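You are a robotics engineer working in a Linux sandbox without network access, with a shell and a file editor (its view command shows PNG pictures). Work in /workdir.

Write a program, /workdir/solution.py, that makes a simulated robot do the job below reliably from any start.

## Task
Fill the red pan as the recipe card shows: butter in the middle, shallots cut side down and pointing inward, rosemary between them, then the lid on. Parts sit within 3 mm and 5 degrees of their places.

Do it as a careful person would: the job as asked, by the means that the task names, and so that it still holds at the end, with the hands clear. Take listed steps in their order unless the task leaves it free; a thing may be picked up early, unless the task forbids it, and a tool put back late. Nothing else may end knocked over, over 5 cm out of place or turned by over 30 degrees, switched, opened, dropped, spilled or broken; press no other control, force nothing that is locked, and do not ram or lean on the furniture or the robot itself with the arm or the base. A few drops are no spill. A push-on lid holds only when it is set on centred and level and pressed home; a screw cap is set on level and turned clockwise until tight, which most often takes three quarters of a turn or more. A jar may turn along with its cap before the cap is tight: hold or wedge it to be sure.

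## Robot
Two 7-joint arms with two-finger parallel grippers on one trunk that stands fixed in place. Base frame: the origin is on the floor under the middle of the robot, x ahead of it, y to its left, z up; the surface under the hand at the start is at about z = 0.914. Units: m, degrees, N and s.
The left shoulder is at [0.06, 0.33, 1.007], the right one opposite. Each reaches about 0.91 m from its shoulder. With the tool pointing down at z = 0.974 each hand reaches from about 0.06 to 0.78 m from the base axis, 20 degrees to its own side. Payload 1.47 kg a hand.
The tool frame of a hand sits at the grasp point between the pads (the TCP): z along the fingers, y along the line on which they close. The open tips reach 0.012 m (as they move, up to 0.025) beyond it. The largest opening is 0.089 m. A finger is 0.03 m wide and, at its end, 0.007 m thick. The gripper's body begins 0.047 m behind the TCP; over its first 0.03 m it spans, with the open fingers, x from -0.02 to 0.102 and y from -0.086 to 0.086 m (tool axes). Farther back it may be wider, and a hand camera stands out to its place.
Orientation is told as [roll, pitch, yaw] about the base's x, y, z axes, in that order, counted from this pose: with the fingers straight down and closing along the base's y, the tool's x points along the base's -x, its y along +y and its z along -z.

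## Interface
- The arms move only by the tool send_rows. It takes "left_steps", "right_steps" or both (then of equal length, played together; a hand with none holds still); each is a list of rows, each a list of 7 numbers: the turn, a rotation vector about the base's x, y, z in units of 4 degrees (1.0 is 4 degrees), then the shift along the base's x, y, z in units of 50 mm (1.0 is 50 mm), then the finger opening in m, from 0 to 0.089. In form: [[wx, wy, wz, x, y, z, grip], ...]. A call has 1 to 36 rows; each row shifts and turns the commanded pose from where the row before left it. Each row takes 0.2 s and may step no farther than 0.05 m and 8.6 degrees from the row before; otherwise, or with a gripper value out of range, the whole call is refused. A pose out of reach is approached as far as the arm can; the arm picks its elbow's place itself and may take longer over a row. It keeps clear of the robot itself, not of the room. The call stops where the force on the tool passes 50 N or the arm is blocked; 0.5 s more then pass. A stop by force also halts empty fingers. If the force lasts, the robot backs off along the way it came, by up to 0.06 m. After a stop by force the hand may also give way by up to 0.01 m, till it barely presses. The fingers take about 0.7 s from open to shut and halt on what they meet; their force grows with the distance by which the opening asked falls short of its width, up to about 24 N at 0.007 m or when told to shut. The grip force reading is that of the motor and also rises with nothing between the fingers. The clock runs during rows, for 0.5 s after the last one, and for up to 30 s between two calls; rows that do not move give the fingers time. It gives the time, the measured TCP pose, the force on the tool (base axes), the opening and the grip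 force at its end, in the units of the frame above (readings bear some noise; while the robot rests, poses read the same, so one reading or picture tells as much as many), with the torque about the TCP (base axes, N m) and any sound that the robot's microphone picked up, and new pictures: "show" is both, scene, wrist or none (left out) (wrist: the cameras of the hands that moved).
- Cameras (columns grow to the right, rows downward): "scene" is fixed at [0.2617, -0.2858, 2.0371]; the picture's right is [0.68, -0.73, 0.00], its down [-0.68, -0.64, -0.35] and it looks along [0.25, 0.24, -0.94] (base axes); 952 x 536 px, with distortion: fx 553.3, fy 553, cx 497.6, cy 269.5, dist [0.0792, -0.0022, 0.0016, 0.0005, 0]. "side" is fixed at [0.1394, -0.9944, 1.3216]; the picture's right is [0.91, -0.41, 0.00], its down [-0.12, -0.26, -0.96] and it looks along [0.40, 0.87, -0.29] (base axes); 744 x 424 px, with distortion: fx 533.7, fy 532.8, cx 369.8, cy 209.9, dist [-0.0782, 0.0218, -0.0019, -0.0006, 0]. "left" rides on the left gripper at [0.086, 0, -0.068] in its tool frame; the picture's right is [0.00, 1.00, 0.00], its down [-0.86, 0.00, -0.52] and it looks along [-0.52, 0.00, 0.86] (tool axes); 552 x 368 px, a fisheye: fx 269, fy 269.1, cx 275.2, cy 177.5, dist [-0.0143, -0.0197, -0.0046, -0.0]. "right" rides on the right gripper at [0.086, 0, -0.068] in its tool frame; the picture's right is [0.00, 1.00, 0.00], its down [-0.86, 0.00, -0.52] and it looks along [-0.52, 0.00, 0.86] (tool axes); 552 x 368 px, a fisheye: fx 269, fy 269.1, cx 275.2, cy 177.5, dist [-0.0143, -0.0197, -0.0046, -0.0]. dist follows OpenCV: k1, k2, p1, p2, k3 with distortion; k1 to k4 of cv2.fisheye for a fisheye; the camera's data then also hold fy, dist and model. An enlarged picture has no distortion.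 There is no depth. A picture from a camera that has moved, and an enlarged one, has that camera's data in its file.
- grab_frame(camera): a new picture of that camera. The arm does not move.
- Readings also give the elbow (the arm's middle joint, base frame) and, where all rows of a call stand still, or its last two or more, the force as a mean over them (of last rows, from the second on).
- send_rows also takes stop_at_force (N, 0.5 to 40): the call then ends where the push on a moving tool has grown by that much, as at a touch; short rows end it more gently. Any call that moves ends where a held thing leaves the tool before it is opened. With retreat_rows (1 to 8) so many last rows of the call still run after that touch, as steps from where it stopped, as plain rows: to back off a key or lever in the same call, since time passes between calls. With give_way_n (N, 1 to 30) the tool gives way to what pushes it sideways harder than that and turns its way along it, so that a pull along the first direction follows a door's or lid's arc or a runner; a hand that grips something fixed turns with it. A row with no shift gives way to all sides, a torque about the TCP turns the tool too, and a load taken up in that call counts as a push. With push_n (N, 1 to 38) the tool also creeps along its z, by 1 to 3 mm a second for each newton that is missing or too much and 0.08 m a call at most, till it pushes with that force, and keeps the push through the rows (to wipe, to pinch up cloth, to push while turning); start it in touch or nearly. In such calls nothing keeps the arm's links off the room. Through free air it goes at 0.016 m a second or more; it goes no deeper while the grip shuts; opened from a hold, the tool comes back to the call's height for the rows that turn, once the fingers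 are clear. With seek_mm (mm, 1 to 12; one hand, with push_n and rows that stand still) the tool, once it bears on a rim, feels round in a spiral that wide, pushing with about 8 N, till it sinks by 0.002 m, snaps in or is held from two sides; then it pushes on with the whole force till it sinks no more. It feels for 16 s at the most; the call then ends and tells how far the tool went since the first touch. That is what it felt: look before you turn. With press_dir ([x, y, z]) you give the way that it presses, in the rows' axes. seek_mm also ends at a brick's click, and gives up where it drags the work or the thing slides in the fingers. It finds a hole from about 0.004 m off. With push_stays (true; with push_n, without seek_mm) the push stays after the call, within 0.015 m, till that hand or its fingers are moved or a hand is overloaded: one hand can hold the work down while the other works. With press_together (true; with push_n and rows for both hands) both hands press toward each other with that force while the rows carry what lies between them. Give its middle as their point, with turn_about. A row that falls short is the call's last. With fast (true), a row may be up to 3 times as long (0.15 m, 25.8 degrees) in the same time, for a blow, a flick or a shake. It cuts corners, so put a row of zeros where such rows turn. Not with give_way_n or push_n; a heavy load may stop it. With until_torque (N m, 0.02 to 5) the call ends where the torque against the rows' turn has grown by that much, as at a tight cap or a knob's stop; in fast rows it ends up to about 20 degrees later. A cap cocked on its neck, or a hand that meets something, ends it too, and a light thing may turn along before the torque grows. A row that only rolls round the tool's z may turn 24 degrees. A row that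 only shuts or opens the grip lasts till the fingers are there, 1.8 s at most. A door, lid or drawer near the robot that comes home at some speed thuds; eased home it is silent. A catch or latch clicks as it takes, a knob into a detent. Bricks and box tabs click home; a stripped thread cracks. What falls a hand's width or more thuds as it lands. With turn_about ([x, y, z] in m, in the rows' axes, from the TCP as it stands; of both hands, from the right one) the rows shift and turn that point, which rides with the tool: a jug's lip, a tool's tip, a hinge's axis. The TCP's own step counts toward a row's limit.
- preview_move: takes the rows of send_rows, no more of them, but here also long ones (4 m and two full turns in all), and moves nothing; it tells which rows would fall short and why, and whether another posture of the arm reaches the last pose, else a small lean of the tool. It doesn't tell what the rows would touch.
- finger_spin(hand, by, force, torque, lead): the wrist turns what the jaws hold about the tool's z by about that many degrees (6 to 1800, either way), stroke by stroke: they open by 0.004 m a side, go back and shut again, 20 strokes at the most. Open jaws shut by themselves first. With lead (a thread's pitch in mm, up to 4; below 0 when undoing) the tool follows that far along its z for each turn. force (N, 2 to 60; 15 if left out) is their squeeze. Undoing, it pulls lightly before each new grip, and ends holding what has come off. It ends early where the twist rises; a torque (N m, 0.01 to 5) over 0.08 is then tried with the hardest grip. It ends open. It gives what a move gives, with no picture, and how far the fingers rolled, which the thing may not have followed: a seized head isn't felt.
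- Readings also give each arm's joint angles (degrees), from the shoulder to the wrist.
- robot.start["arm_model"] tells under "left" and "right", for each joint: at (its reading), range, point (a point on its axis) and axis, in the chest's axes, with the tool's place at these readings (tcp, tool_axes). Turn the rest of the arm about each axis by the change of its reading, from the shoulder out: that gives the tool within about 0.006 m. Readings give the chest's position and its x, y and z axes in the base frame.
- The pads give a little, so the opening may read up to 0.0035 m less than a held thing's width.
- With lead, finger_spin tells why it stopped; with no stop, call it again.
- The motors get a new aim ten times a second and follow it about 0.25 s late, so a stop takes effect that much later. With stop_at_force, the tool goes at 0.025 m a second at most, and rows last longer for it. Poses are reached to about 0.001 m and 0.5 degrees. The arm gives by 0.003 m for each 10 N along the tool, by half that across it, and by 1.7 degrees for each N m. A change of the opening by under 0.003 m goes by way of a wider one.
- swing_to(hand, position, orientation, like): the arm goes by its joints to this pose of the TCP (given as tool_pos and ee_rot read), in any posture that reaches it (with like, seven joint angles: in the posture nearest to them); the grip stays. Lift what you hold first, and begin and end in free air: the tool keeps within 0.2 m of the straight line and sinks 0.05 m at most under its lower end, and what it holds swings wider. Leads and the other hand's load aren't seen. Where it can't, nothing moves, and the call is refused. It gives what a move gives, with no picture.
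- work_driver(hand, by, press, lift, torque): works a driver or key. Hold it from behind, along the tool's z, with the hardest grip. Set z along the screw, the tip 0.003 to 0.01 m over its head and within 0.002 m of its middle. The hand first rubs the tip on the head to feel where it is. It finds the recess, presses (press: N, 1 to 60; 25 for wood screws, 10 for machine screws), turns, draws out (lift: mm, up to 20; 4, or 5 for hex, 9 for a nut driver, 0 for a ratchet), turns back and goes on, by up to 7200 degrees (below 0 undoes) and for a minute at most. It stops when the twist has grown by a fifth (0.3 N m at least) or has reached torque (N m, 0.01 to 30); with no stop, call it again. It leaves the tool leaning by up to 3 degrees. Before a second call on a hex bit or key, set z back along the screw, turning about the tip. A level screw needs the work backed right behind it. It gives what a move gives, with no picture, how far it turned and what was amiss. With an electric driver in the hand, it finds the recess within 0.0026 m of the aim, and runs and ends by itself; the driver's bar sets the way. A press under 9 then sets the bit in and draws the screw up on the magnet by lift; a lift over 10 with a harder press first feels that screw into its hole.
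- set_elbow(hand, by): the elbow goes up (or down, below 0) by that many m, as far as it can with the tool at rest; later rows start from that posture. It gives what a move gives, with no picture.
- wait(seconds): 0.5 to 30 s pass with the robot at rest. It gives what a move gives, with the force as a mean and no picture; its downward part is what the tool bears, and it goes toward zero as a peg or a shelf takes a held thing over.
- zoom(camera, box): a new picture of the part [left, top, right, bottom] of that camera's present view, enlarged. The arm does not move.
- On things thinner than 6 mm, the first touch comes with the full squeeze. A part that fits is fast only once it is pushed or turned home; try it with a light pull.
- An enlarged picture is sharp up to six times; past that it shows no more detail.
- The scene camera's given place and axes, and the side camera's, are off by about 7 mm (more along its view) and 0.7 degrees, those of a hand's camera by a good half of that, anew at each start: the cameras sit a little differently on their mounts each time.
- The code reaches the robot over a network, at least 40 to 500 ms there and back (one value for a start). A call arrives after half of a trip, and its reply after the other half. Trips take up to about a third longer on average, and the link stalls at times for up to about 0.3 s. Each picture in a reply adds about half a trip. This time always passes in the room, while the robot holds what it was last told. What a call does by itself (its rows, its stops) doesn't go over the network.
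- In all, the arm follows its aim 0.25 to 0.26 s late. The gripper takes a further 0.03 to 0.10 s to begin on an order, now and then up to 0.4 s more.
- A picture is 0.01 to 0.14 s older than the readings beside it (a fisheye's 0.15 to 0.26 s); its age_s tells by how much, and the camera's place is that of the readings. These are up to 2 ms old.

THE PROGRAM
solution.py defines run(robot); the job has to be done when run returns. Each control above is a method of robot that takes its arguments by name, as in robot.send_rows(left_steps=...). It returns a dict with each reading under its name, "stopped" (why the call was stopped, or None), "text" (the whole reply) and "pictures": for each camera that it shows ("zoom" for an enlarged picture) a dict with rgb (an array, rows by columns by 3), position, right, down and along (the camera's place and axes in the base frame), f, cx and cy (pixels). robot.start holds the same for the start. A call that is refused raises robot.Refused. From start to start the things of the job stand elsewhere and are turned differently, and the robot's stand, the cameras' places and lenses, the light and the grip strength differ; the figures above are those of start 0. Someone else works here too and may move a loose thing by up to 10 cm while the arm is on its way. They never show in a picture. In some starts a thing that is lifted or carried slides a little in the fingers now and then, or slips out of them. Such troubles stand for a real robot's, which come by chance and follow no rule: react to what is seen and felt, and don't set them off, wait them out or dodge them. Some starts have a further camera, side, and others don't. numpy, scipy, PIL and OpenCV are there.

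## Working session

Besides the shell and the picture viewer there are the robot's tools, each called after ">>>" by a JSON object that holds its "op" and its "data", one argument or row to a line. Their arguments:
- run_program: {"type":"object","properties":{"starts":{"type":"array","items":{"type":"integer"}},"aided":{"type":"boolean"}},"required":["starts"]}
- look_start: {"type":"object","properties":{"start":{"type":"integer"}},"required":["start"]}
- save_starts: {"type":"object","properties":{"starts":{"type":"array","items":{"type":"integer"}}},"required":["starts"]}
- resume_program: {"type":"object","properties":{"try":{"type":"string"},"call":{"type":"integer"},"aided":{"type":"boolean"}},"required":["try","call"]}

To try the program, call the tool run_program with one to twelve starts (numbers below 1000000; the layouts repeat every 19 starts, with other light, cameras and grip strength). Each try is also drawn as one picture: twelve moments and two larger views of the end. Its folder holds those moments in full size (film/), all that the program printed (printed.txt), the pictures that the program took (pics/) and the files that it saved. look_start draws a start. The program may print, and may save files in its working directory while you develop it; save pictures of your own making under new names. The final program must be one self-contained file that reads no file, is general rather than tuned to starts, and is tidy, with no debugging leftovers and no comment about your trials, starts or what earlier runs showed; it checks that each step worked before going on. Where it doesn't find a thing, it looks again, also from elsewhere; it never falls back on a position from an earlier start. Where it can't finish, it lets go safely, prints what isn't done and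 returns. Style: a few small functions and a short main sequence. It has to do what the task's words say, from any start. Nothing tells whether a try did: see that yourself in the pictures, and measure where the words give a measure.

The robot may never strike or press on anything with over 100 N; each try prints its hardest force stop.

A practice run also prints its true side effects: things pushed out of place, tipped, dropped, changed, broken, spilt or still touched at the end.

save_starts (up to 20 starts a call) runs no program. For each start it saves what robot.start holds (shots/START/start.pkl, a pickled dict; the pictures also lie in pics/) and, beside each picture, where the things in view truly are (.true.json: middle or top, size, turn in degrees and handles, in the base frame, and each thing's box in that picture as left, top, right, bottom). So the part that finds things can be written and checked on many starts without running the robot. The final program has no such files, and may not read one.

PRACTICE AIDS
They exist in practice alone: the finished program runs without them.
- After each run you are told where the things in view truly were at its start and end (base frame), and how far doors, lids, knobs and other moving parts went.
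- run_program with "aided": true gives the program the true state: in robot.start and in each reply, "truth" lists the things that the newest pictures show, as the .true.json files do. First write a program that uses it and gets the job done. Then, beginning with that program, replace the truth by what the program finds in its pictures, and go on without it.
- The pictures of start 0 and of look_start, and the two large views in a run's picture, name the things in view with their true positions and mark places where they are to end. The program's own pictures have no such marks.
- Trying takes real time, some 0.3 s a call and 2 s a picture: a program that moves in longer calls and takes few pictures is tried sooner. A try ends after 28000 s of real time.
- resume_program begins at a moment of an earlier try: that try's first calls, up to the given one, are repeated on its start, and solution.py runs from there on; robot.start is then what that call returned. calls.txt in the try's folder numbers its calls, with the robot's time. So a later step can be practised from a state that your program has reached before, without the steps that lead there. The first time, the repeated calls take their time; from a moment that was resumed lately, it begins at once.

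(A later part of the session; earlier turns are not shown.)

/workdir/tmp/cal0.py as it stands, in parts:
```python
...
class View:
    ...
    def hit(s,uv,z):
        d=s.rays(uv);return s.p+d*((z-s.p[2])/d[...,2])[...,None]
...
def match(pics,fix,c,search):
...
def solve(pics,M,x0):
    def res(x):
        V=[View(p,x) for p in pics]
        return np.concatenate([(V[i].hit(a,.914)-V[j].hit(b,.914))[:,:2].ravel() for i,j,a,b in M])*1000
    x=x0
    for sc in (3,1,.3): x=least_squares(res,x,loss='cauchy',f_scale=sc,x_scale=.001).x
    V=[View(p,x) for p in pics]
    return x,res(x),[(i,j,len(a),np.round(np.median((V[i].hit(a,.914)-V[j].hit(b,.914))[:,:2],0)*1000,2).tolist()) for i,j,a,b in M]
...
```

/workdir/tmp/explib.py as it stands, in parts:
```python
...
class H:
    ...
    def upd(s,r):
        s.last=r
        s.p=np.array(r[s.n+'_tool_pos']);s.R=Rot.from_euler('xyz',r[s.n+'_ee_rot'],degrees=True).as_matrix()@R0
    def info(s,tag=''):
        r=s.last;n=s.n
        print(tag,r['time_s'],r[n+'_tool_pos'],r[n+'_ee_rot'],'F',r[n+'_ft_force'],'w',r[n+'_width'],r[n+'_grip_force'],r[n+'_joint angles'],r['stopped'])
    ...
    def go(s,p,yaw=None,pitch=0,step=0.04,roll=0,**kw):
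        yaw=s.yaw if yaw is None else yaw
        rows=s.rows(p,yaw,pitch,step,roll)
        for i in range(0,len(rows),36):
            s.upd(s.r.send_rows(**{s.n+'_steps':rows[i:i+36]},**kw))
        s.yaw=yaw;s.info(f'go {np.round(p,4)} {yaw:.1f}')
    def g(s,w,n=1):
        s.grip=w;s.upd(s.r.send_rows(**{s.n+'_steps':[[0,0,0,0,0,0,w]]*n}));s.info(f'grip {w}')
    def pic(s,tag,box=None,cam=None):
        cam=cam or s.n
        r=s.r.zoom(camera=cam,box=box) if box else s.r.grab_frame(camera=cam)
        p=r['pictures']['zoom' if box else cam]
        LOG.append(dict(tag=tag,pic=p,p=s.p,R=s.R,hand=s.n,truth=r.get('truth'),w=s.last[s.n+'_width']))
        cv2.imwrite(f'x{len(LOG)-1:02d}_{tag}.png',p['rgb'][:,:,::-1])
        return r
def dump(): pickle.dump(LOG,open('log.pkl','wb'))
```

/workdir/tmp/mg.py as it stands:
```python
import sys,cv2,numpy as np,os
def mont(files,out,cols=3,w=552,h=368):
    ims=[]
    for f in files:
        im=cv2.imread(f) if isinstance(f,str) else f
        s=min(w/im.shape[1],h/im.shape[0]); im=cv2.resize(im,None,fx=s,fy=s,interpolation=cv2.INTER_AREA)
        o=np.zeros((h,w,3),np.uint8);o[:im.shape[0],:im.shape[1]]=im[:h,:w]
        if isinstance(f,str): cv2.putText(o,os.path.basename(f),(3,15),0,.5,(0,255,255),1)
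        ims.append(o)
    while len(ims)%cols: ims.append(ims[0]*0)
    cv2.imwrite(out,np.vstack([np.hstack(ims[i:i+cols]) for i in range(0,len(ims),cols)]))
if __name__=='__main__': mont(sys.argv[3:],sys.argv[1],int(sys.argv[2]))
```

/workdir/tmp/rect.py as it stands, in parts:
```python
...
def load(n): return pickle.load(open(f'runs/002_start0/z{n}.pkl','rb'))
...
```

```bash
cd /workdir; cat tmp/explib.py > solution.py; cat >> solution.py <<'E'
def run(robot):
    R=H(robot,'right');L=H(robot,'left')
    L.go([0.3,0.42,1.2],10)
    rng=np.random.default_rng(0)
    c=np.array([0.41,-0.06])
    for i in range(24):
        y=[-30,-45,-90,-150,-180,-240,-300,-270,-200,-120,-60,-20][i%12]
        h=rng.uniform(1.02,1.1)
        d=np.array([np.cos(np.radians(y)),np.sin(np.radians(y))])
        p=[*(c+d*0.03+rng.uniform(-.02,.02,2)),h]
        R.go(p,y); R.pic('a')
        R.upd(robot.wait(seconds=1)); R.info('   wait'); R.pic('b')
        if i%3==0:
            R.go(R.p+[0.002,0,0],y); R.pic('c')
    dump()
E
```

```text
(no output)
```

>>> {"op": "run_program", "data": {
  "starts": [0]
}}

```text
start 0: the program ran to its end; ended at 111 s after 113 calls; force stops 0; side effects: none; picture: runs/005_start0/film.png
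truly, at the start (base frame, m): red enamel pan middle [0.518, -0.184, 0.939], turned -125.0 degrees; butter pat middle [0.585, 0.133, 0.934], turned 139.0 degrees; shallot half middle [0.616, 0.308, 0.929], turned 90.0 degrees; shallot half middle [0.418, 0.319, 0.923], turned -56.0 degrees; shallot half middle [0.378, 0.255, 0.931], turned 175.0 degrees; shallot half middle [0.369, 0.113, 0.929], turned -110.0 degrees; shallot half middle [0.71, 0.264, 0.923], turned -166.0 degrees; rosemary sprig middle [0.499, 0.23, 0.934], turned -88.0 degrees; rosemary sprig middle [0.712, 0.11, 0.922], turned 85.0 degrees; glass pan lid middle [0.521, -0.381, 0.94], turned -62.0 degrees; bamboo board middle [0.531, 0.173, 0.92], turned -94.0 degrees
truly, at the end (base frame, m): red enamel pan middle [0.518, -0.184, 0.939], turned -125.0 degrees; butter pat middle [0.585, 0.133, 0.934], turned 139.0 degrees; shallot half middle [0.616, 0.308, 0.929], turned 90.0 degrees; shallot half middle [0.418, 0.319, 0.923], turned -56.0 degrees; shallot half middle [0.378, 0.255, 0.931], turned 175.0 degrees; shallot half middle [0.369, 0.113, 0.929], turned -110.0 degrees; shallot half middle [0.71, 0.264, 0.923], turned -166.0 degrees; rosemary sprig middle [0.499, 0.23, 0.934], turned -88.0 degrees; rosemary sprig middle [0.712, 0.11, 0.922], turned 85.0 degrees; glass pan lid middle [0.521, -0.381, 0.94], turned -62.0 degrees; bamboo board middle [0.531, 0.173, 0.92], turned -94.0 degrees
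 3.3, 72.5, 37.4] None
go [ 0.4101 -0.0517  1.0391] -240.0 80.4 [0.4099, -0.0531, 1.0393] [-0.1, -0.1, 119.7] F [-0.1, 0.3, 0.1] w 0.0887 0.1 [13.1, -7.1, 23.7, 112.2, 3.1, 74.3, 96.2] None
   wait 82.2 [0.4099, -0.0531, 1.0393] [-0.1, -0.1, 119.8] F [0.8, -0.4, 0.1] w 0.0887 0.0 [13.1, -7.1, 23.7, 112.2, 3.1, 74.2, 96.0] None
go [ 0.411  -0.036   1.0469] -300.0 84.9 [0.4106, -0.0359, 1.0464] [-0.1, 0.0, 60.0] F [0.0, 0.9, -0.8] w 0.0887 0.0 [11.0, -4.9, 27.8, 108.7, 2.3, 75.6, 158.1] None
   wait 86.8 [0.4105, -0.0358, 1.0465] [-0.1, -0.1, 60.0] F [-0.5, -0.1, -0.7] w 0.0887 0.1 [11.0, -4.9, 27.8, 108.7, 2.3, 75.6, 158.1] None
go [ 0.4125 -0.0358  1.0465] -300.0 87.9 [0.4121, -0.0361, 1.0466] [-0.1, -0.1, 60.0] F [-0.1, -0.6, 0.5] w 0.0887 0.1 [10.9, -4.7, 27.8, 108.5, 2.2, 75.6, 158.1] None
go [ 0.3992 -0.0479  1.0837] -270.0 89.8 [0.4002, -0.0488, 1.0832] [0.2, 0.1, 90.0] F [0.4, 0.7, -0.6] w 0.0887 0.1 [12.0, -7.9, 25.4, 105.5, 3.4, 81.8, 126.7] None
   wait 91.7 [0.4003, -0.0486, 1.0832] [0.2, 0.1, 89.9] F [0.3, 0.1, 0.7] w 0.0887 0.1 [12.0, -7.8, 25.5, 105.4, 3.4, 81.9, 126.9] None
go [ 0.3697 -0.0661  1.0524] -200.0 94.6 [0.369, -0.0658, 1.0521] [0.2, 0.1, 160.4] F [0.6, 0.2, -0.7] w 0.0887 0.1 [18.7, -15.0, 19.3, 117.5, 4.8, 76.8, 55.8] None
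   wait 96.4 [0.3691, -0.0656, 1.0523] [0.2, 0.1, 160.3] F [0.3, -0.2, 0.0] w 0.0887 0.0 [18.7, -14.9, 19.3, 117.5, 4.8, 76.8, 56.0] None
go [ 0.3869 -0.0791  1.0664] -120.0 99.5 [0.3862, -0.0792, 1.066] [-0.2, 0.1, -120.1] F [-0.1, 0.8, 0.7] w 0.0887 0.0 [26.0, -13.5, 10.0, 114.6, 2.6, 78.6, -24.6] None
   wait 101.5 [0.3863, -0.0794, 1.0668] [-0.2, 0.1, -120.3] F [0.9, -0.1, -0.4] w 0.0887 0.0 [26.0, -13.4, 10.0, 114.4, 2.6, 78.8, -24.5] None
go [ 0.3883 -0.0794  1.0668] -120.0 102.6 [0.3884, -0.0803, 1.0669] [0.3, 0.0, -119.8] F [-0.5, -0.1, 0.3] w 0.0887 0.1 [25.9, -13.2, 10.1, 114.2, 2.1, 78.7, -24.9] None
go [ 0.4427 -0.0914  1.036 ] -60.0 105.3 [0.4423, -0.0902, 1.0345] [-0.2, -0.1, -60.1] F [0.2, -0.5, 0.2] w 0.0887 0.0 [27.9, -5.2, 4.1, 111.5, 0.3, 73.9, -88.0] None
   wait 107.2 [0.4426, -0.09, 1.0348] [-0.3, -0.1, -60.1] F [-0.3, -0.6, -0.1] w 0.0887 0.0 [27.8, -5.1, 4.1, 111.4, 0.3, 74.0, -88.0] None
go [ 0.4434 -0.0532  1.0284] -20.0 109.3 [0.443, -0.0521, 1.0296] [0.1, -0.1, -19.7] F [1.9, 0.2, 0.0] w 0.0887 0.0 [30.4, -1.2, 5.6, 108.0, 0.1, 73.1, -124.4] None
   wait 111.1 [0.4425, -0.052, 1.029] [0.1, -0.1, -19.8] F [0.0, -0.1, -0.3] w 0.0887 0.1 [30.4, -1.2, 5.6, 108.1, 0.1, 73.0, -124.2] None
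```

```bash
cd /workdir; d=$(ls -d runs/* | tail -1); echo $d; cat > tmp/cal1.py <<E
import sys;sys.path.insert(0,'tmp')
from cal0 import *
L=pickle.load(open('$d/log.pkl','rb'))
pics=[l['pic'] for l in L]
sub=[l['pic'] for l in L if l['tag']=='b'][:12]
x=np.zeros(6)
M=match(sub,x,(.45,-.06),20);x,r,pp=solve(sub,M,x);print(np.degrees(x[:3]),x[3:]*1000,np.median(abs(r)),len(r))
ref=sub[0]
for l in L:
    M=match([ref,l['pic']],x,(.45,-.06),5)
    v=View(l['pic'],x);v0=View(ref,x);vn=View(l['pic'])
    i,j,a,b=M[0];A=v0.hit(a,.914)[:,:2];B=v.hit(b,.914)[:,:2]
    T,_=cv2.estimateAffinePartial2D(B*1000-[410,-60],A*1000-[410,-60],ransacReprojThreshold=.6)
    print(l['tag'],len(a),'err',np.round(T[:,2],2),'rot %.2f sc %.2f'%(np.degrees(T[1,0]),(T[0,0]-1)*100),'tool',l['p'],'cam-tool',np.round((vn.p-l['p']-l['R']@[.0866,0,-.068])*1000,1),l['pic']['age_s'])
E
python3 tmp/cal1.py
```

```text
runs/005_start0
[-0.19644445  0.25206078 -0.20502588] [4.59119714 2.58793268 8.20705567] 0.15344760307439698 14420
a 212 err [-0.24 -0.06] rot -0.03 sc 0.09 tool [ 0.4277 -0.0934  1.0713] cam-tool [-1.5  0.9  0.4] 0.172
b 270 err [-0. -0.] rot -0.00 sc -0.00 tool [ 0.4273 -0.0928  1.0713] cam-tool [-1.   0.4  1. ] 0.169
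c 211 err [-0.1   0.26] rot -0.00 sc -0.07 tool [ 0.4291 -0.0929  1.0713] cam-tool [-1.2  0.1  1.1] 0.182
a 119 err [-0.26 -0.02] rot -0.00 sc 0.08 tool [ 0.4445 -0.0655  1.02  ] cam-tool [-1.   0.1  1.3] 0.171
b 119 err [0.  0.1] rot 0.03 sc 0.23 tool [ 0.4446 -0.0653  1.0206] cam-tool [-1.  -0.   0.9] 0.169
a 115 err [0.13 0.44] rot -0.06 sc 0.17 tool [ 0.4198 -0.0884  1.0685] cam-tool [-1.3 -0.2  1.2] 0.165
b 115 err [-0.07  0.34] rot 0.01 sc 0.22 tool [ 0.4198 -0.0883  1.0685] cam-tool [-1.2 -0.2  1. ] 0.165
a 119 err [-0.15  0.16] rot -0.15 sc 0.12 tool [ 0.3952 -0.0953  1.0949] cam-tool [-0.8 -0.   0.9] 0.17
b 119 err [-0.04  0.15] rot -0.09 sc 0.10 tool [ 0.3954 -0.0952  1.0947] cam-tool [-1.  -0.1  1. ] 0.194
c 119 err [-0.13  0.25] rot -0.10 sc 0.11 tool [ 0.3961 -0.0948  1.0944] cam-tool [-1.1  0.2  1.3] 0.171
a 130 err [-0.17  0.27] rot -0.19 sc 0.04 tool [ 0.3622 -0.05    1.0887] cam-tool [-1.   0.   1.2] 0.192
b 130 err [-0.18  0.18] rot -0.08 sc 0.08 tool [ 0.3622 -0.0502  1.089 ] cam-tool [-0.9 -0.   1.1] 0.165
a 85 err [ 0.   -0.34] rot -0.19 sc -0.12 tool [ 0.4098 -0.0333  1.0341] cam-tool [-0.7  0.4  1. ] 0.184
b 85 err [0.04 0.06] rot -0.05 sc 0.20 tool [ 0.4097 -0.0331  1.0345] cam-tool [-0.7  0.2  0.6] 0.171
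a 82 err [-0.05  0.33] rot -0.02 sc 0.19 tool [ 0.4223 -0.052   1.0442] cam-tool [-0.8  0.1  0.5] 0.173
b 82 err [-0.06  0.33] rot -0.01 sc 0.05 tool [ 0.4225 -0.0518  1.0441] cam-tool [-1.  -0.   0.7] 0.19
c 82 err [-0.29 -0.05] rot -0.01 sc -0.04 tool [ 0.424  -0.0515  1.0437] cam-tool [-1.   0.1  1.3] 0.19
a 70 err [0.04 0.06] rot 0.07 sc -0.08 tool [ 0.4173 -0.0253  1.0295] cam-tool [-1.1  0.2  1.1] 0.184
b 71 err [0.2  0.08] rot -0.03 sc 0.02 tool [ 0.4173 -0.0255  1.0296] cam-tool [-1.2  0.3  1. ] 0.168
a 112 err [0.08 0.36] rot 0.05 sc 0.16 tool [ 0.3783 -0.0291  1.0706] cam-tool [-1.2  0.1  1.1] 0.172
b 112 err [-0.02  0.13] rot -0.06 sc 0.09 tool [ 0.3784 -0.0293  1.0705] cam-tool [-1.1  0.5  1.1] 0.193
a 115 err [-0.98  0.14] rot -0.13 sc -0.06 tool [ 0.4024 -0.0798  1.0976] cam-tool [-1.1  0.5  1.3] 0.163
b 115 err [-0.2   0.17] rot -0.06 sc 0.11 tool [ 0.4024 -0.0793  1.0975] cam-tool [-0.9 -0.1  1.3] 0.183
c 113 err [0.39 0.54] rot -0.03 sc 0.05 tool [ 0.4041 -0.079   1.0961] cam-tool [-1.1 -0.2  1.7] 0.183
a 166 err [-0.52  0.64] rot 0.14 sc -0.03 tool [ 0.4195 -0.1016  1.0763] cam-tool [-0.5  0.1  1.1] 0.188
b 163 err [-0.11  0.36] rot -0.01 sc 0.05 tool [ 0.4196 -0.1016  1.0764] cam-tool [-0.9  0.1  1.1] 0.172
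a 198 err [-0.14  0.45] rot 0.09 sc 0.13 tool [ 0.4395 -0.0766  1.078 ] cam-tool [-0.7 -0.2  1. ] 0.165
b 199 err [-0.2   0.36] rot -0.02 sc 0.13 tool [ 0.4394 -0.0769  1.0779] cam-tool [-0.8  0.1  0.8] 0.163
a 158 err [0.1  0.04] rot -0.03 sc 0.35 tool [ 0.4522 -0.0573  1.0589] cam-tool [-1.   0.1  0.6] 0.162
b 158 err [-0.02 -0.04] rot 0.02 sc 0.19 tool [ 0.4522 -0.0576  1.0587] cam-tool [-0.9  0.5  1. ] 0.183
c 157 err [-0.14  0.05] rot 0.01 sc 0.18 tool [ 0.4543 -0.0573  1.0586] cam-tool [-1.1  0.3  1. ] 0.169
a 160 err [-0.24 -0.12] rot 0.02 sc -0.11 tool [ 0.4347 -0.0891  1.0493] cam-tool [-1.7 -0.1  1.3] 0.168
b 158 err [-0.17  0.14] rot 0.00 sc 0.02 tool [ 0.4346 -0.0891  1.0494] cam-tool [-1.1  0.2  1. ] 0.175
a 118 err [ 0.03 -0.09] rot -0.06 sc 0.30 tool [ 0.4039 -0.0941  1.0667] cam-tool [-0.9  0.4  0.7] 0.182
b 120 err [-0.08 -0.06] rot 0.01 sc 0.28 tool [ 0.404  -0.094   1.0666] cam-tool [-1.   0.3  0.7] 0.165
a 120 err [-0.09 -0.15] rot -0.02 sc 0.06 tool [ 0.3726 -0.0694  1.0914] cam-tool [-0.6  0.2  1.3] 0.194
b 119 err [-0.11  0.08] rot -0.08 sc 0.12 tool [ 0.3726 -0.0694  1.0914] cam-tool [-0.8  0.4  1. ] 0.178
c 119 err [0.11 0.19] rot -0.08 sc 0.11 tool [ 0.3744 -0.0694  1.0917] cam-tool [-1.3  0.2  0.8] 0.181
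a 95 err [-0.74 -0.39] rot 0.02 sc 0.29 tool [ 0.3935 -0.0475  1.0263] cam-tool [-0.6  0.6  0.9] 0.188
b 95 err [-0.06  0.24] rot -0.07 sc 0.24 tool [ 0.3935 -0.0475  1.0263] cam-tool [-1.   0.   1.1] 0.175
a 89 err [-0.07  0.19] rot -0.09 sc -0.01 tool [ 0.4099 -0.0531  1.0393] cam-tool [-0.9  0.3  1. ] 0.166
b 90 err [0.06 0.27] rot -0.06 sc 0.01 tool [ 0.4099 -0.0531  1.0393] cam-tool [-1.   0.2  1. ] 0.164
a 82 err [-0.18 -0.2 ] rot 0.25 sc -0.12 tool [ 0.4106 -0.0359  1.0464] cam-tool [-1.1  0.2  1.3] 0.182
b 82 err [-0.13 -0.  ] rot -0.02 sc -0.05 tool [ 0.4105 -0.0358  1.0465] cam-tool [-0.8  0.1  1.3] 0.162
c 81 err [-0.19 -0.07] rot 0.00 sc 0.03 tool [ 0.4121 -0.0361  1.0466] cam-tool [-0.8  0.4  1.1] 0.169
a 86 err [-0.13  0.1 ] rot 0.06 sc -0.03 tool [ 0.4002 -0.0488  1.0832] cam-tool [-1.   0.3  1.2] 0.19
b 85 err [-0.1   0.17] rot -0.02 sc 0.00 tool [ 0.4003 -0.0486  1.0832] cam-tool [-1.   0.2  1. ] 0.17
a 115 err [0.32 0.2 ] rot -0.07 sc 0.11 tool [ 0.369  -0.0658  1.0521] cam-tool [-1.2  0.2  1. ] 0.164
b 115 err [0.21 0.25] rot -0.11 sc 0.13 tool [ 0.3691 -0.0656  1.0523] cam-tool [-1.2  0.1  0.9] 0.175
a 101 err [-0.24  0.33] rot 0.02 sc 0.20 tool [ 0.3862 -0.0792  1.066 ] cam-tool [-0.6 -0.3  1.9] 0.182
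b 101 err [-0.13  0.16] rot -0.03 sc 0.30 tool [ 0.3863 -0.0794  1.0668] cam-tool [-0.9 -0.   0.9] 0.182
c 101 err [0.14 0.08] rot -0.03 sc 0.29 tool [ 0.3884 -0.0803  1.0669] cam-tool [-1.1  0.3  0.8] 0.189
a 128 err [-0.3   0.19] rot -0.07 sc 0.03 tool [ 0.4423 -0.0902  1.0345] cam-tool [-0.9  0.4  1.4] 0.184
b 125 err [-0.13  0.26] rot 0.01 sc 0.13 tool [ 0.4426 -0.09    1.0348] cam-tool [-1.1  0.1  1.1] 0.168
a 132 err [ 0.17 -0.26] rot 0.15 sc 0.21 tool [ 0.443  -0.0521  1.0296] cam-tool [-1.2  0.4  0.8] 0.174
b 130 err [0.01 0.2 ] rot 0.01 sc 0.03 tool [ 0.4425 -0.052   1.029 ] cam-tool [-0.8  0.2  1.2] 0.162
```

```bash
cd /workdir; cat tmp/explib.py > solution.py; cat >> solution.py <<'E'
def tip(w): return .0125+np.sqrt(.055**2-(.0355-(.0889-w)/2)**2)-.042
def near(r,name,p):
    return min([t for t in r['truth'] if name in t['name']],key=lambda t:np.linalg.norm(np.array(t['centre'][:2])-p[:2]))
def T(t): return (t['centre'],t['yaw'],t['tilt'])
def run(robot):
    R=H(robot,'right');L=H(robot,'left')
    H.info=lambda s,t='':None
    R.go([0.3,-0.42,1.2],-30)
    def trial(name,p,h,dyaw,off,w,opn,sq=.004):
        t=near(L.pic('pre'),name,p);a=np.radians(t['yaw']);c=np.array(t['centre'][:2])+off*np.array([np.cos(a),np.sin(a)])
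        y=(t['yaw']+dyaw-30)%180+30
        z=.926+h+tip(w)
        L.grip=opn;L.go([*c,1.0],y);L.go([*c,z],y);L.g(opn,3);L.g(w-sq,4)
        r=L.last;t1=near(r,name,p);w1=r['left_width'],r['left_grip_force']
        L.go([*c,z+.05],y);L.g(w-sq,3);r=L.last;t2=near(r,name,p);w2=r['left_width'],r['left_grip_force'],r['left_ft_force']
        L.pic(name[:3],[180,150,372,330])
        L.go([*c,z+.002],y);L.go([*c,z-.001],y,step=.001,stop_at_force=2);L.g(opn,3);L.go([*c,1.0],y)
        t3=near(L.last,name,p)
        print(name,f'h{h} dy{dyaw} off{off} sq{sq}',T(t),'\n    shut',T(t1),w1,'\n    up',T(t2),w2,'\n    end',T(t3))
        return np.array(t3['centre'])
    L.go([0.5,0.12,1.1],90)
    p=np.array([.479,.177])
    for h,dy,off,w,o,sq in [(.001,0,-.007,.034,.05,.004),(.005,0,-.007,.034,.05,.006),(.009,0,-.007,.034,.05,.009),(.0125,0,-.007,.034,.05,.014),(.001,0,.008,.034,.05,.004),(.001,20,-.005,.034,.055,.004),(.001,45,-.003,.034,.065,.004),(.001,90,0,.054,.07,.005),(.001,0,-.007,.034,.05,.03)]:
        p=trial('shallot',p,h,dy,off,w,o,sq)
    p=np.array([.56,.051])
    for h,dy,off,w,o,sq in [(.001,0,0,.016,.035,.004),(.007,0,0,.016,.035,.005),(.010,0,0,.016,.035,.006),(.0125,0,0,.016,.035,.012),(.001,0,.025,.016,.035,.008),(.001,30,0,.016,.06,.004),(.001,90,0,.072,.086,.004)]:
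        p=trial('rosem',p,h,dy,off,w,o,sq)
    p=np.array([.591,.135])
    for h,dy,off,w,o,sq in [(.001,0,0,.028,.045,.004),(.008,20,0,.028,.055,.004),(.001,0,0,.028,.045,.02)]:
        p=trial('butter',p,h,dy,off,w,o,sq)
    dump()
E
```

```text
(no output)
```

>>> {"op": "run_program", "data": {
  "starts": [13],
  "aided": true
}}

```text
start 13: the program ran to its end; ended at 301 s after 230 calls; force stops 0; side effects: none; picture: runs/006_start13/film.png
truly, at the start (base frame, m): red enamel pan middle [0.52, -0.242, 0.939], turned -123.0 degrees; butter pat middle [0.591, 0.135, 0.934], turned -138.0 degrees; shallot half middle [0.402, 0.238, 0.932], turned 97.0 degrees; shallot half middle [0.479, 0.177, 0.935], turned 22.0 degrees; shallot half middle [0.693, 0.086, 0.923], turned -88.0 degrees; shallot half middle [0.645, 0.194, 0.935], turned 1.0 degrees; shallot half middle [0.559, 0.263, 0.923], turned -153.0 degrees; rosemary sprig middle [0.56, 0.051, 0.934], turned -84.0 degrees; rosemary sprig middle [0.357, 0.136, 0.922], turned -56.0 degrees; glass pan lid middle [0.525, -0.474, 0.94], turned -86.0 degrees; bamboo board middle [0.53, 0.11, 0.92], turned -90.0 degrees
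truly, at the end (base frame, m): red enamel pan middle [0.52, -0.242, 0.939], turned -123.0 degrees; butter pat middle [0.592, 0.137, 0.934], turned -137.0 degrees; shallot half middle [0.402, 0.238, 0.931], turned 97.0 degrees; shallot half middle [0.481, 0.18, 0.935], turned 28.0 degrees; shallot half middle [0.693, 0.086, 0.923], turned -88.0 degrees; shallot half middle [0.645, 0.194, 0.935], turned 1.0 degrees; shallot half middle [0.559, 0.263, 0.923], turned -153.0 degrees; rosemary sprig middle [0.566, 0.045, 0.934], turned -53.0 degrees; rosemary sprig middle [0.357, 0.136, 0.922], turned -56.0 degrees; glass pan lid middle [0.525, -0.474, 0.94], turned -86.0 degrees; bamboo board middle [0.53, 0.11, 0.92], turned -90.0 degrees
1, 0.179, 0.984], 27.0, 4) (0.0322, 28.4, [-0.2, -0.5, -0.3]) 
    end ([0.481, 0.18, 0.935], 28.0, 0)
rosem h0.001 dy0 off0 sq0.004 ([0.56, 0.051, 0.934], -84.0, 0) 
    shut ([0.56, 0.05, 0.934], -84.0, 1) (0.016, 13.3) 
    up ([0.561, 0.051, 0.982], -84.0, 1) (0.016, 13.0, [-0.1, -0.4, 0.3]) 
    end ([0.56, 0.05, 0.934], -84.0, 0)
rosem h0.007 dy0 off0 sq0.005 ([0.56, 0.05, 0.934], -84.0, 0) 
    shut ([0.56, 0.05, 0.934], -84.0, 0) (0.0158, 18.0) 
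    up ([0.56, 0.05, 0.984], -84.0, 0) (0.0158, 17.5, [0.1, -0.6, 0.5]) 
    end ([0.559, 0.049, 0.934], -83.0, 0)
rosem h0.01 dy0 off0 sq0.006 ([0.559, 0.049, 0.934], -83.0, 0) 
    shut ([0.56, 0.05, 0.934], -83.0, 0) (0.0095, 0.1) 
    up ([0.56, 0.05, 0.934], -83.0, 0) (0.0095, 0.1, [0.1, 1.6, 0.5]) 
    end ([0.56, 0.05, 0.934], -83.0, 0)
rosem h0.0125 dy0 off0 sq0.012 ([0.56, 0.05, 0.934], -83.0, 0) 
    shut ([0.56, 0.05, 0.934], -83.0, 0) (0.0002, 22.2) 
    up ([0.56, 0.05, 0.934], -83.0, 0) (0.0041, 0.1, [-1.3, -0.5, -0.6]) 
    end ([0.56, 0.05, 0.934], -83.0, 0)
rosem h0.001 dy0 off0.025 sq0.008 ([0.56, 0.05, 0.934], -83.0, 0) 
    shut ([0.559, 0.05, 0.934], -83.0, 0) (0.0159, 20.2) 
    up ([0.56, 0.05, 0.983], -83.0, 0) (0.0159, 20.3, [-0.1, -0.5, 0.2]) 
    end ([0.561, 0.049, 0.934], -83.0, 0)
rosem h0.001 dy30 off0 sq0.004 ([0.561, 0.049, 0.934], -83.0, 0) 
    shut ([0.565, 0.045, 0.934], -53.0, 0) (0.0159, 13.3) 
    up ([0.564, 0.044, 0.984], -53.0, 0) (0.0159, 13.6, [-0.4, 0.8, 1.4]) 
    end ([0.565, 0.044, 0.934], -53.0, 0)
rosem h0.001 dy90 off0 sq0.004 ([0.565, 0.044, 0.934], -53.0, 0) 
    shut ([0.566, 0.044, 0.934], -53.0, 0) (0.0724, 13.3) 
    up ([0.565, 0.045, 0.982], -53.0, 1) (0.0724, 13.3, [0.1, 0.9, 0.1]) 
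    end ([0.566, 0.045, 0.934], -53.0, 0)
butter h0.001 dy0 off0 sq0.004 ([0.591, 0.135, 0.934], -138.0, 0) 
    shut ([0.591, 0.135, 0.935], -138.0, 0) (0.0278, 12.5) 
    up ([0.591, 0.136, 0.984], -138.0, 0) (0.0278, 13.0, [0.1, 0.4, 0.0]) 
    end ([0.591, 0.137, 0.934], -138.0, 0)
butter h0.008 dy20 off0 sq0.004 ([0.591, 0.137, 0.934], -138.0, 0) 
    shut ([0.591, 0.137, 0.935], -137.0, 0) (0.0356, 28.0) 
    up ([0.591, 0.137, 0.985], -137.0, 0) (0.0356, 27.6, [0.1, 0.2, -0.7]) 
    end ([0.591, 0.137, 0.934], -137.0, 0)
butter h0.001 dy0 off0 sq0.02 ([0.591, 0.137, 0.934], -137.0, 0) 
    shut ([0.591, 0.138, 0.935], -137.0, 0) (0.0281, 27.8) 
    up ([0.592, 0.137, 0.986], -137.0, 0) (0.0281, 27.3, [-0.4, 0.5, 0.8]) 
    end ([0.592, 0.137, 0.934], -137.0, 0)
```

```bash
cd /workdir; d=$(ls -d runs/* | tail -1); echo $d; cat $d/printed.txt | head -64; python3 tmp/mg.py tmp/a.png 4 $d/x*_sha.png $d/x*_ros.png $d/x*_but.png
```

```text
runs/006_start13
shallot h0.001 dy0 off-0.007 sq0.004 ([0.479, 0.177, 0.935], 22.0, 0) 
    shut ([0.479, 0.178, 0.936], 23.0, 1) (0.0333, 11.0) 
    up ([0.478, 0.177, 0.986], 23.0, 1) (0.0333, 10.1, [-0.1, 0.9, -0.5]) 
    end ([0.478, 0.177, 0.935], 23.0, 0)
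shallot h0.005 dy0 off-0.007 sq0.006 ([0.478, 0.177, 0.935], 23.0, 0) 
    shut ([0.478, 0.177, 0.935], 23.0, 0) (0.0309, 9.7) 
    up ([0.478, 0.177, 0.985], 23.0, 0) (0.0309, 10.6, [-0.7, 0.3, -0.5]) 
    end ([0.478, 0.177, 0.935], 23.0, 0)
shallot h0.009 dy0 off-0.007 sq0.009 ([0.478, 0.177, 0.935], 23.0, 0) 
    shut ([0.479, 0.176, 0.935], 22.0, 1) (0.0264, 2.9) 
    up ([0.478, 0.176, 0.935], 22.0, 0) (0.0254, 0.5, [0.2, -0.4, 2.4]) 
    end ([0.477, 0.176, 0.935], 22.0, 0)
shallot h0.0125 dy0 off-0.007 sq0.014 ([0.477, 0.176, 0.935], 22.0, 0) 
    shut ([0.477, 0.177, 0.935], 21.0, 0) (0.0201, 0.4) 
    up ([0.477, 0.177, 0.935], 21.0, 0) (0.0201, 0.0, [-0.3, 0.6, -0.6]) 
    end ([0.477, 0.176, 0.935], 21.0, 0)
shallot h0.001 dy0 off0.008 sq0.004 ([0.477, 0.176, 0.935], 21.0, 0) 
    shut ([0.477, 0.176, 0.935], 21.0, 0) (0.0324, 7.9) 
    up ([0.478, 0.176, 0.985], 22.0, 0) (0.0324, 7.9, [0.3, 0.3, -0.2]) 
    end ([0.476, 0.176, 0.935], 22.0, 0)
shallot h0.001 dy20 off-0.005 sq0.004 ([0.476, 0.176, 0.935], 22.0, 0) 
    shut ([0.476, 0.176, 0.935], 22.0, 0) (0.0347, 16.3) 
    up ([0.477, 0.176, 0.986], 21.0, 0) (0.0347, 16.0, [0.2, 0.0, -0.4]) 
    end ([0.477, 0.176, 0.935], 22.0, 0)
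shallot h0.001 dy45 off-0.003 sq0.004 ([0.477, 0.176, 0.935], 22.0, 0) 
    shut ([0.477, 0.177, 0.936], 26.0, 1) (0.0391, 23.1) 
    up ([0.479, 0.177, 0.984], 27.0, 2) (0.0389, 27.3, [0.3, 0.1, 0.3]) 
    end ([0.479, 0.177, 0.935], 27.0, 0)
shallot h0.001 dy90 off0 sq0.005 ([0.479, 0.177, 0.935], 27.0, 0) 
    shut ([0.48, 0.178, 0.936], 27.0, 1) (0.0495, 2.6) 
    up ([0.48, 0.178, 0.935], 27.0, 0) (0.0484, 0.1, [0.0, 0.2, 0.0]) 
    end ([0.482, 0.179, 0.935], 27.0, 0)
shallot h0.001 dy0 off-0.007 sq0.03 ([0.482, 0.179, 0.935], 27.0, 0) 
    shut ([0.482, 0.179, 0.936], 27.0, 1) (0.0323, 28.1) 
    up ([0.481, 0.179, 0.984], 27.0, 4) (0.0322, 28.4, [-0.2, -0.5, -0.3]) 
    end ([0.481, 0.18, 0.935], 28.0, 0)
rosem h0.001 dy0 off0 sq0.004 ([0.56, 0.051, 0.934], -84.0, 0) 
    shut ([0.56, 0.05, 0.934], -84.0, 1) (0.016, 13.3) 
    up ([0.561, 0.051, 0.982], -84.0, 1) (0.016, 13.0, [-0.1, -0.4, 0.3]) 
    end ([0.56, 0.05, 0.934], -84.0, 0)
rosem h0.007 dy0 off0 sq0.005 ([0.56, 0.05, 0.934], -84.0, 0) 
    shut ([0.56, 0.05, 0.934], -84.0, 0) (0.0158, 18.0) 
    up ([0.56, 0.05, 0.984], -84.0, 0) (0.0158, 17.5, [0.1, -0.6, 0.5]) 
    end ([0.559, 0.049, 0.934], -83.0, 0)
rosem h0.01 dy0 off0 sq0.006 ([0.559, 0.049, 0.934], -83.0, 0) 
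    shut ([0.56, 0.05, 0.934], -83.0, 0) (0.0095, 0.1) 
    up ([0.56, 0.05, 0.934], -83.0, 0) (0.0095, 0.1, [0.1, 1.6, 0.5]) 
    end ([0.56, 0.05, 0.934], -83.0, 0)
rosem h0.0125 dy0 off0 sq0.012 ([0.56, 0.05, 0.934], -83.0, 0) 
    shut ([0.56, 0.05, 0.934], -83.0, 0) (0.0002, 22.2) 
    up ([0.56, 0.05, 0.934], -83.0, 0) (0.0041, 0.1, [-1.3, -0.5, -0.6]) 
    end ([0.56, 0.05, 0.934], -83.0, 0)
rosem h0.001 dy0 off0.025 sq0.008 ([0.56, 0.05, 0.934], -83.0, 0) 
    shut ([0.559, 0.05, 0.934], -83.0, 0) (0.0159, 20.2) 
    up ([0.56, 0.05, 0.983], -83.0, 0) (0.0159, 20.3, [-0.1, -0.5, 0.2]) 
    end ([0.561, 0.049, 0.934], -83.0, 0)
rosem h0.001 dy30 off0 sq0.004 ([0.561, 0.049, 0.934], -83.0, 0) 
    shut ([0.565, 0.045, 0.934], -53.0, 0) (0.0159, 13.3) 
    up ([0.564, 0.044, 0.984], -53.0, 0) (0.0159, 13.6, [-0.4, 0.8, 1.4]) 
    end ([0.565, 0.044, 0.934], -53.0, 0)
rosem h0.001 dy90 off0 sq0.004 ([0.565, 0.044, 0.934], -53.0, 0) 
    shut ([0.566, 0.044, 0.934], -53.0, 0) (0.0724, 13.3) 
    up ([0.565, 0.045, 0.982], -53.0, 1) (0.0724, 13.3, [0.1, 0.9, 0.1]) 
    end ([0.566, 0.045, 0.934], -53.0, 0)
```

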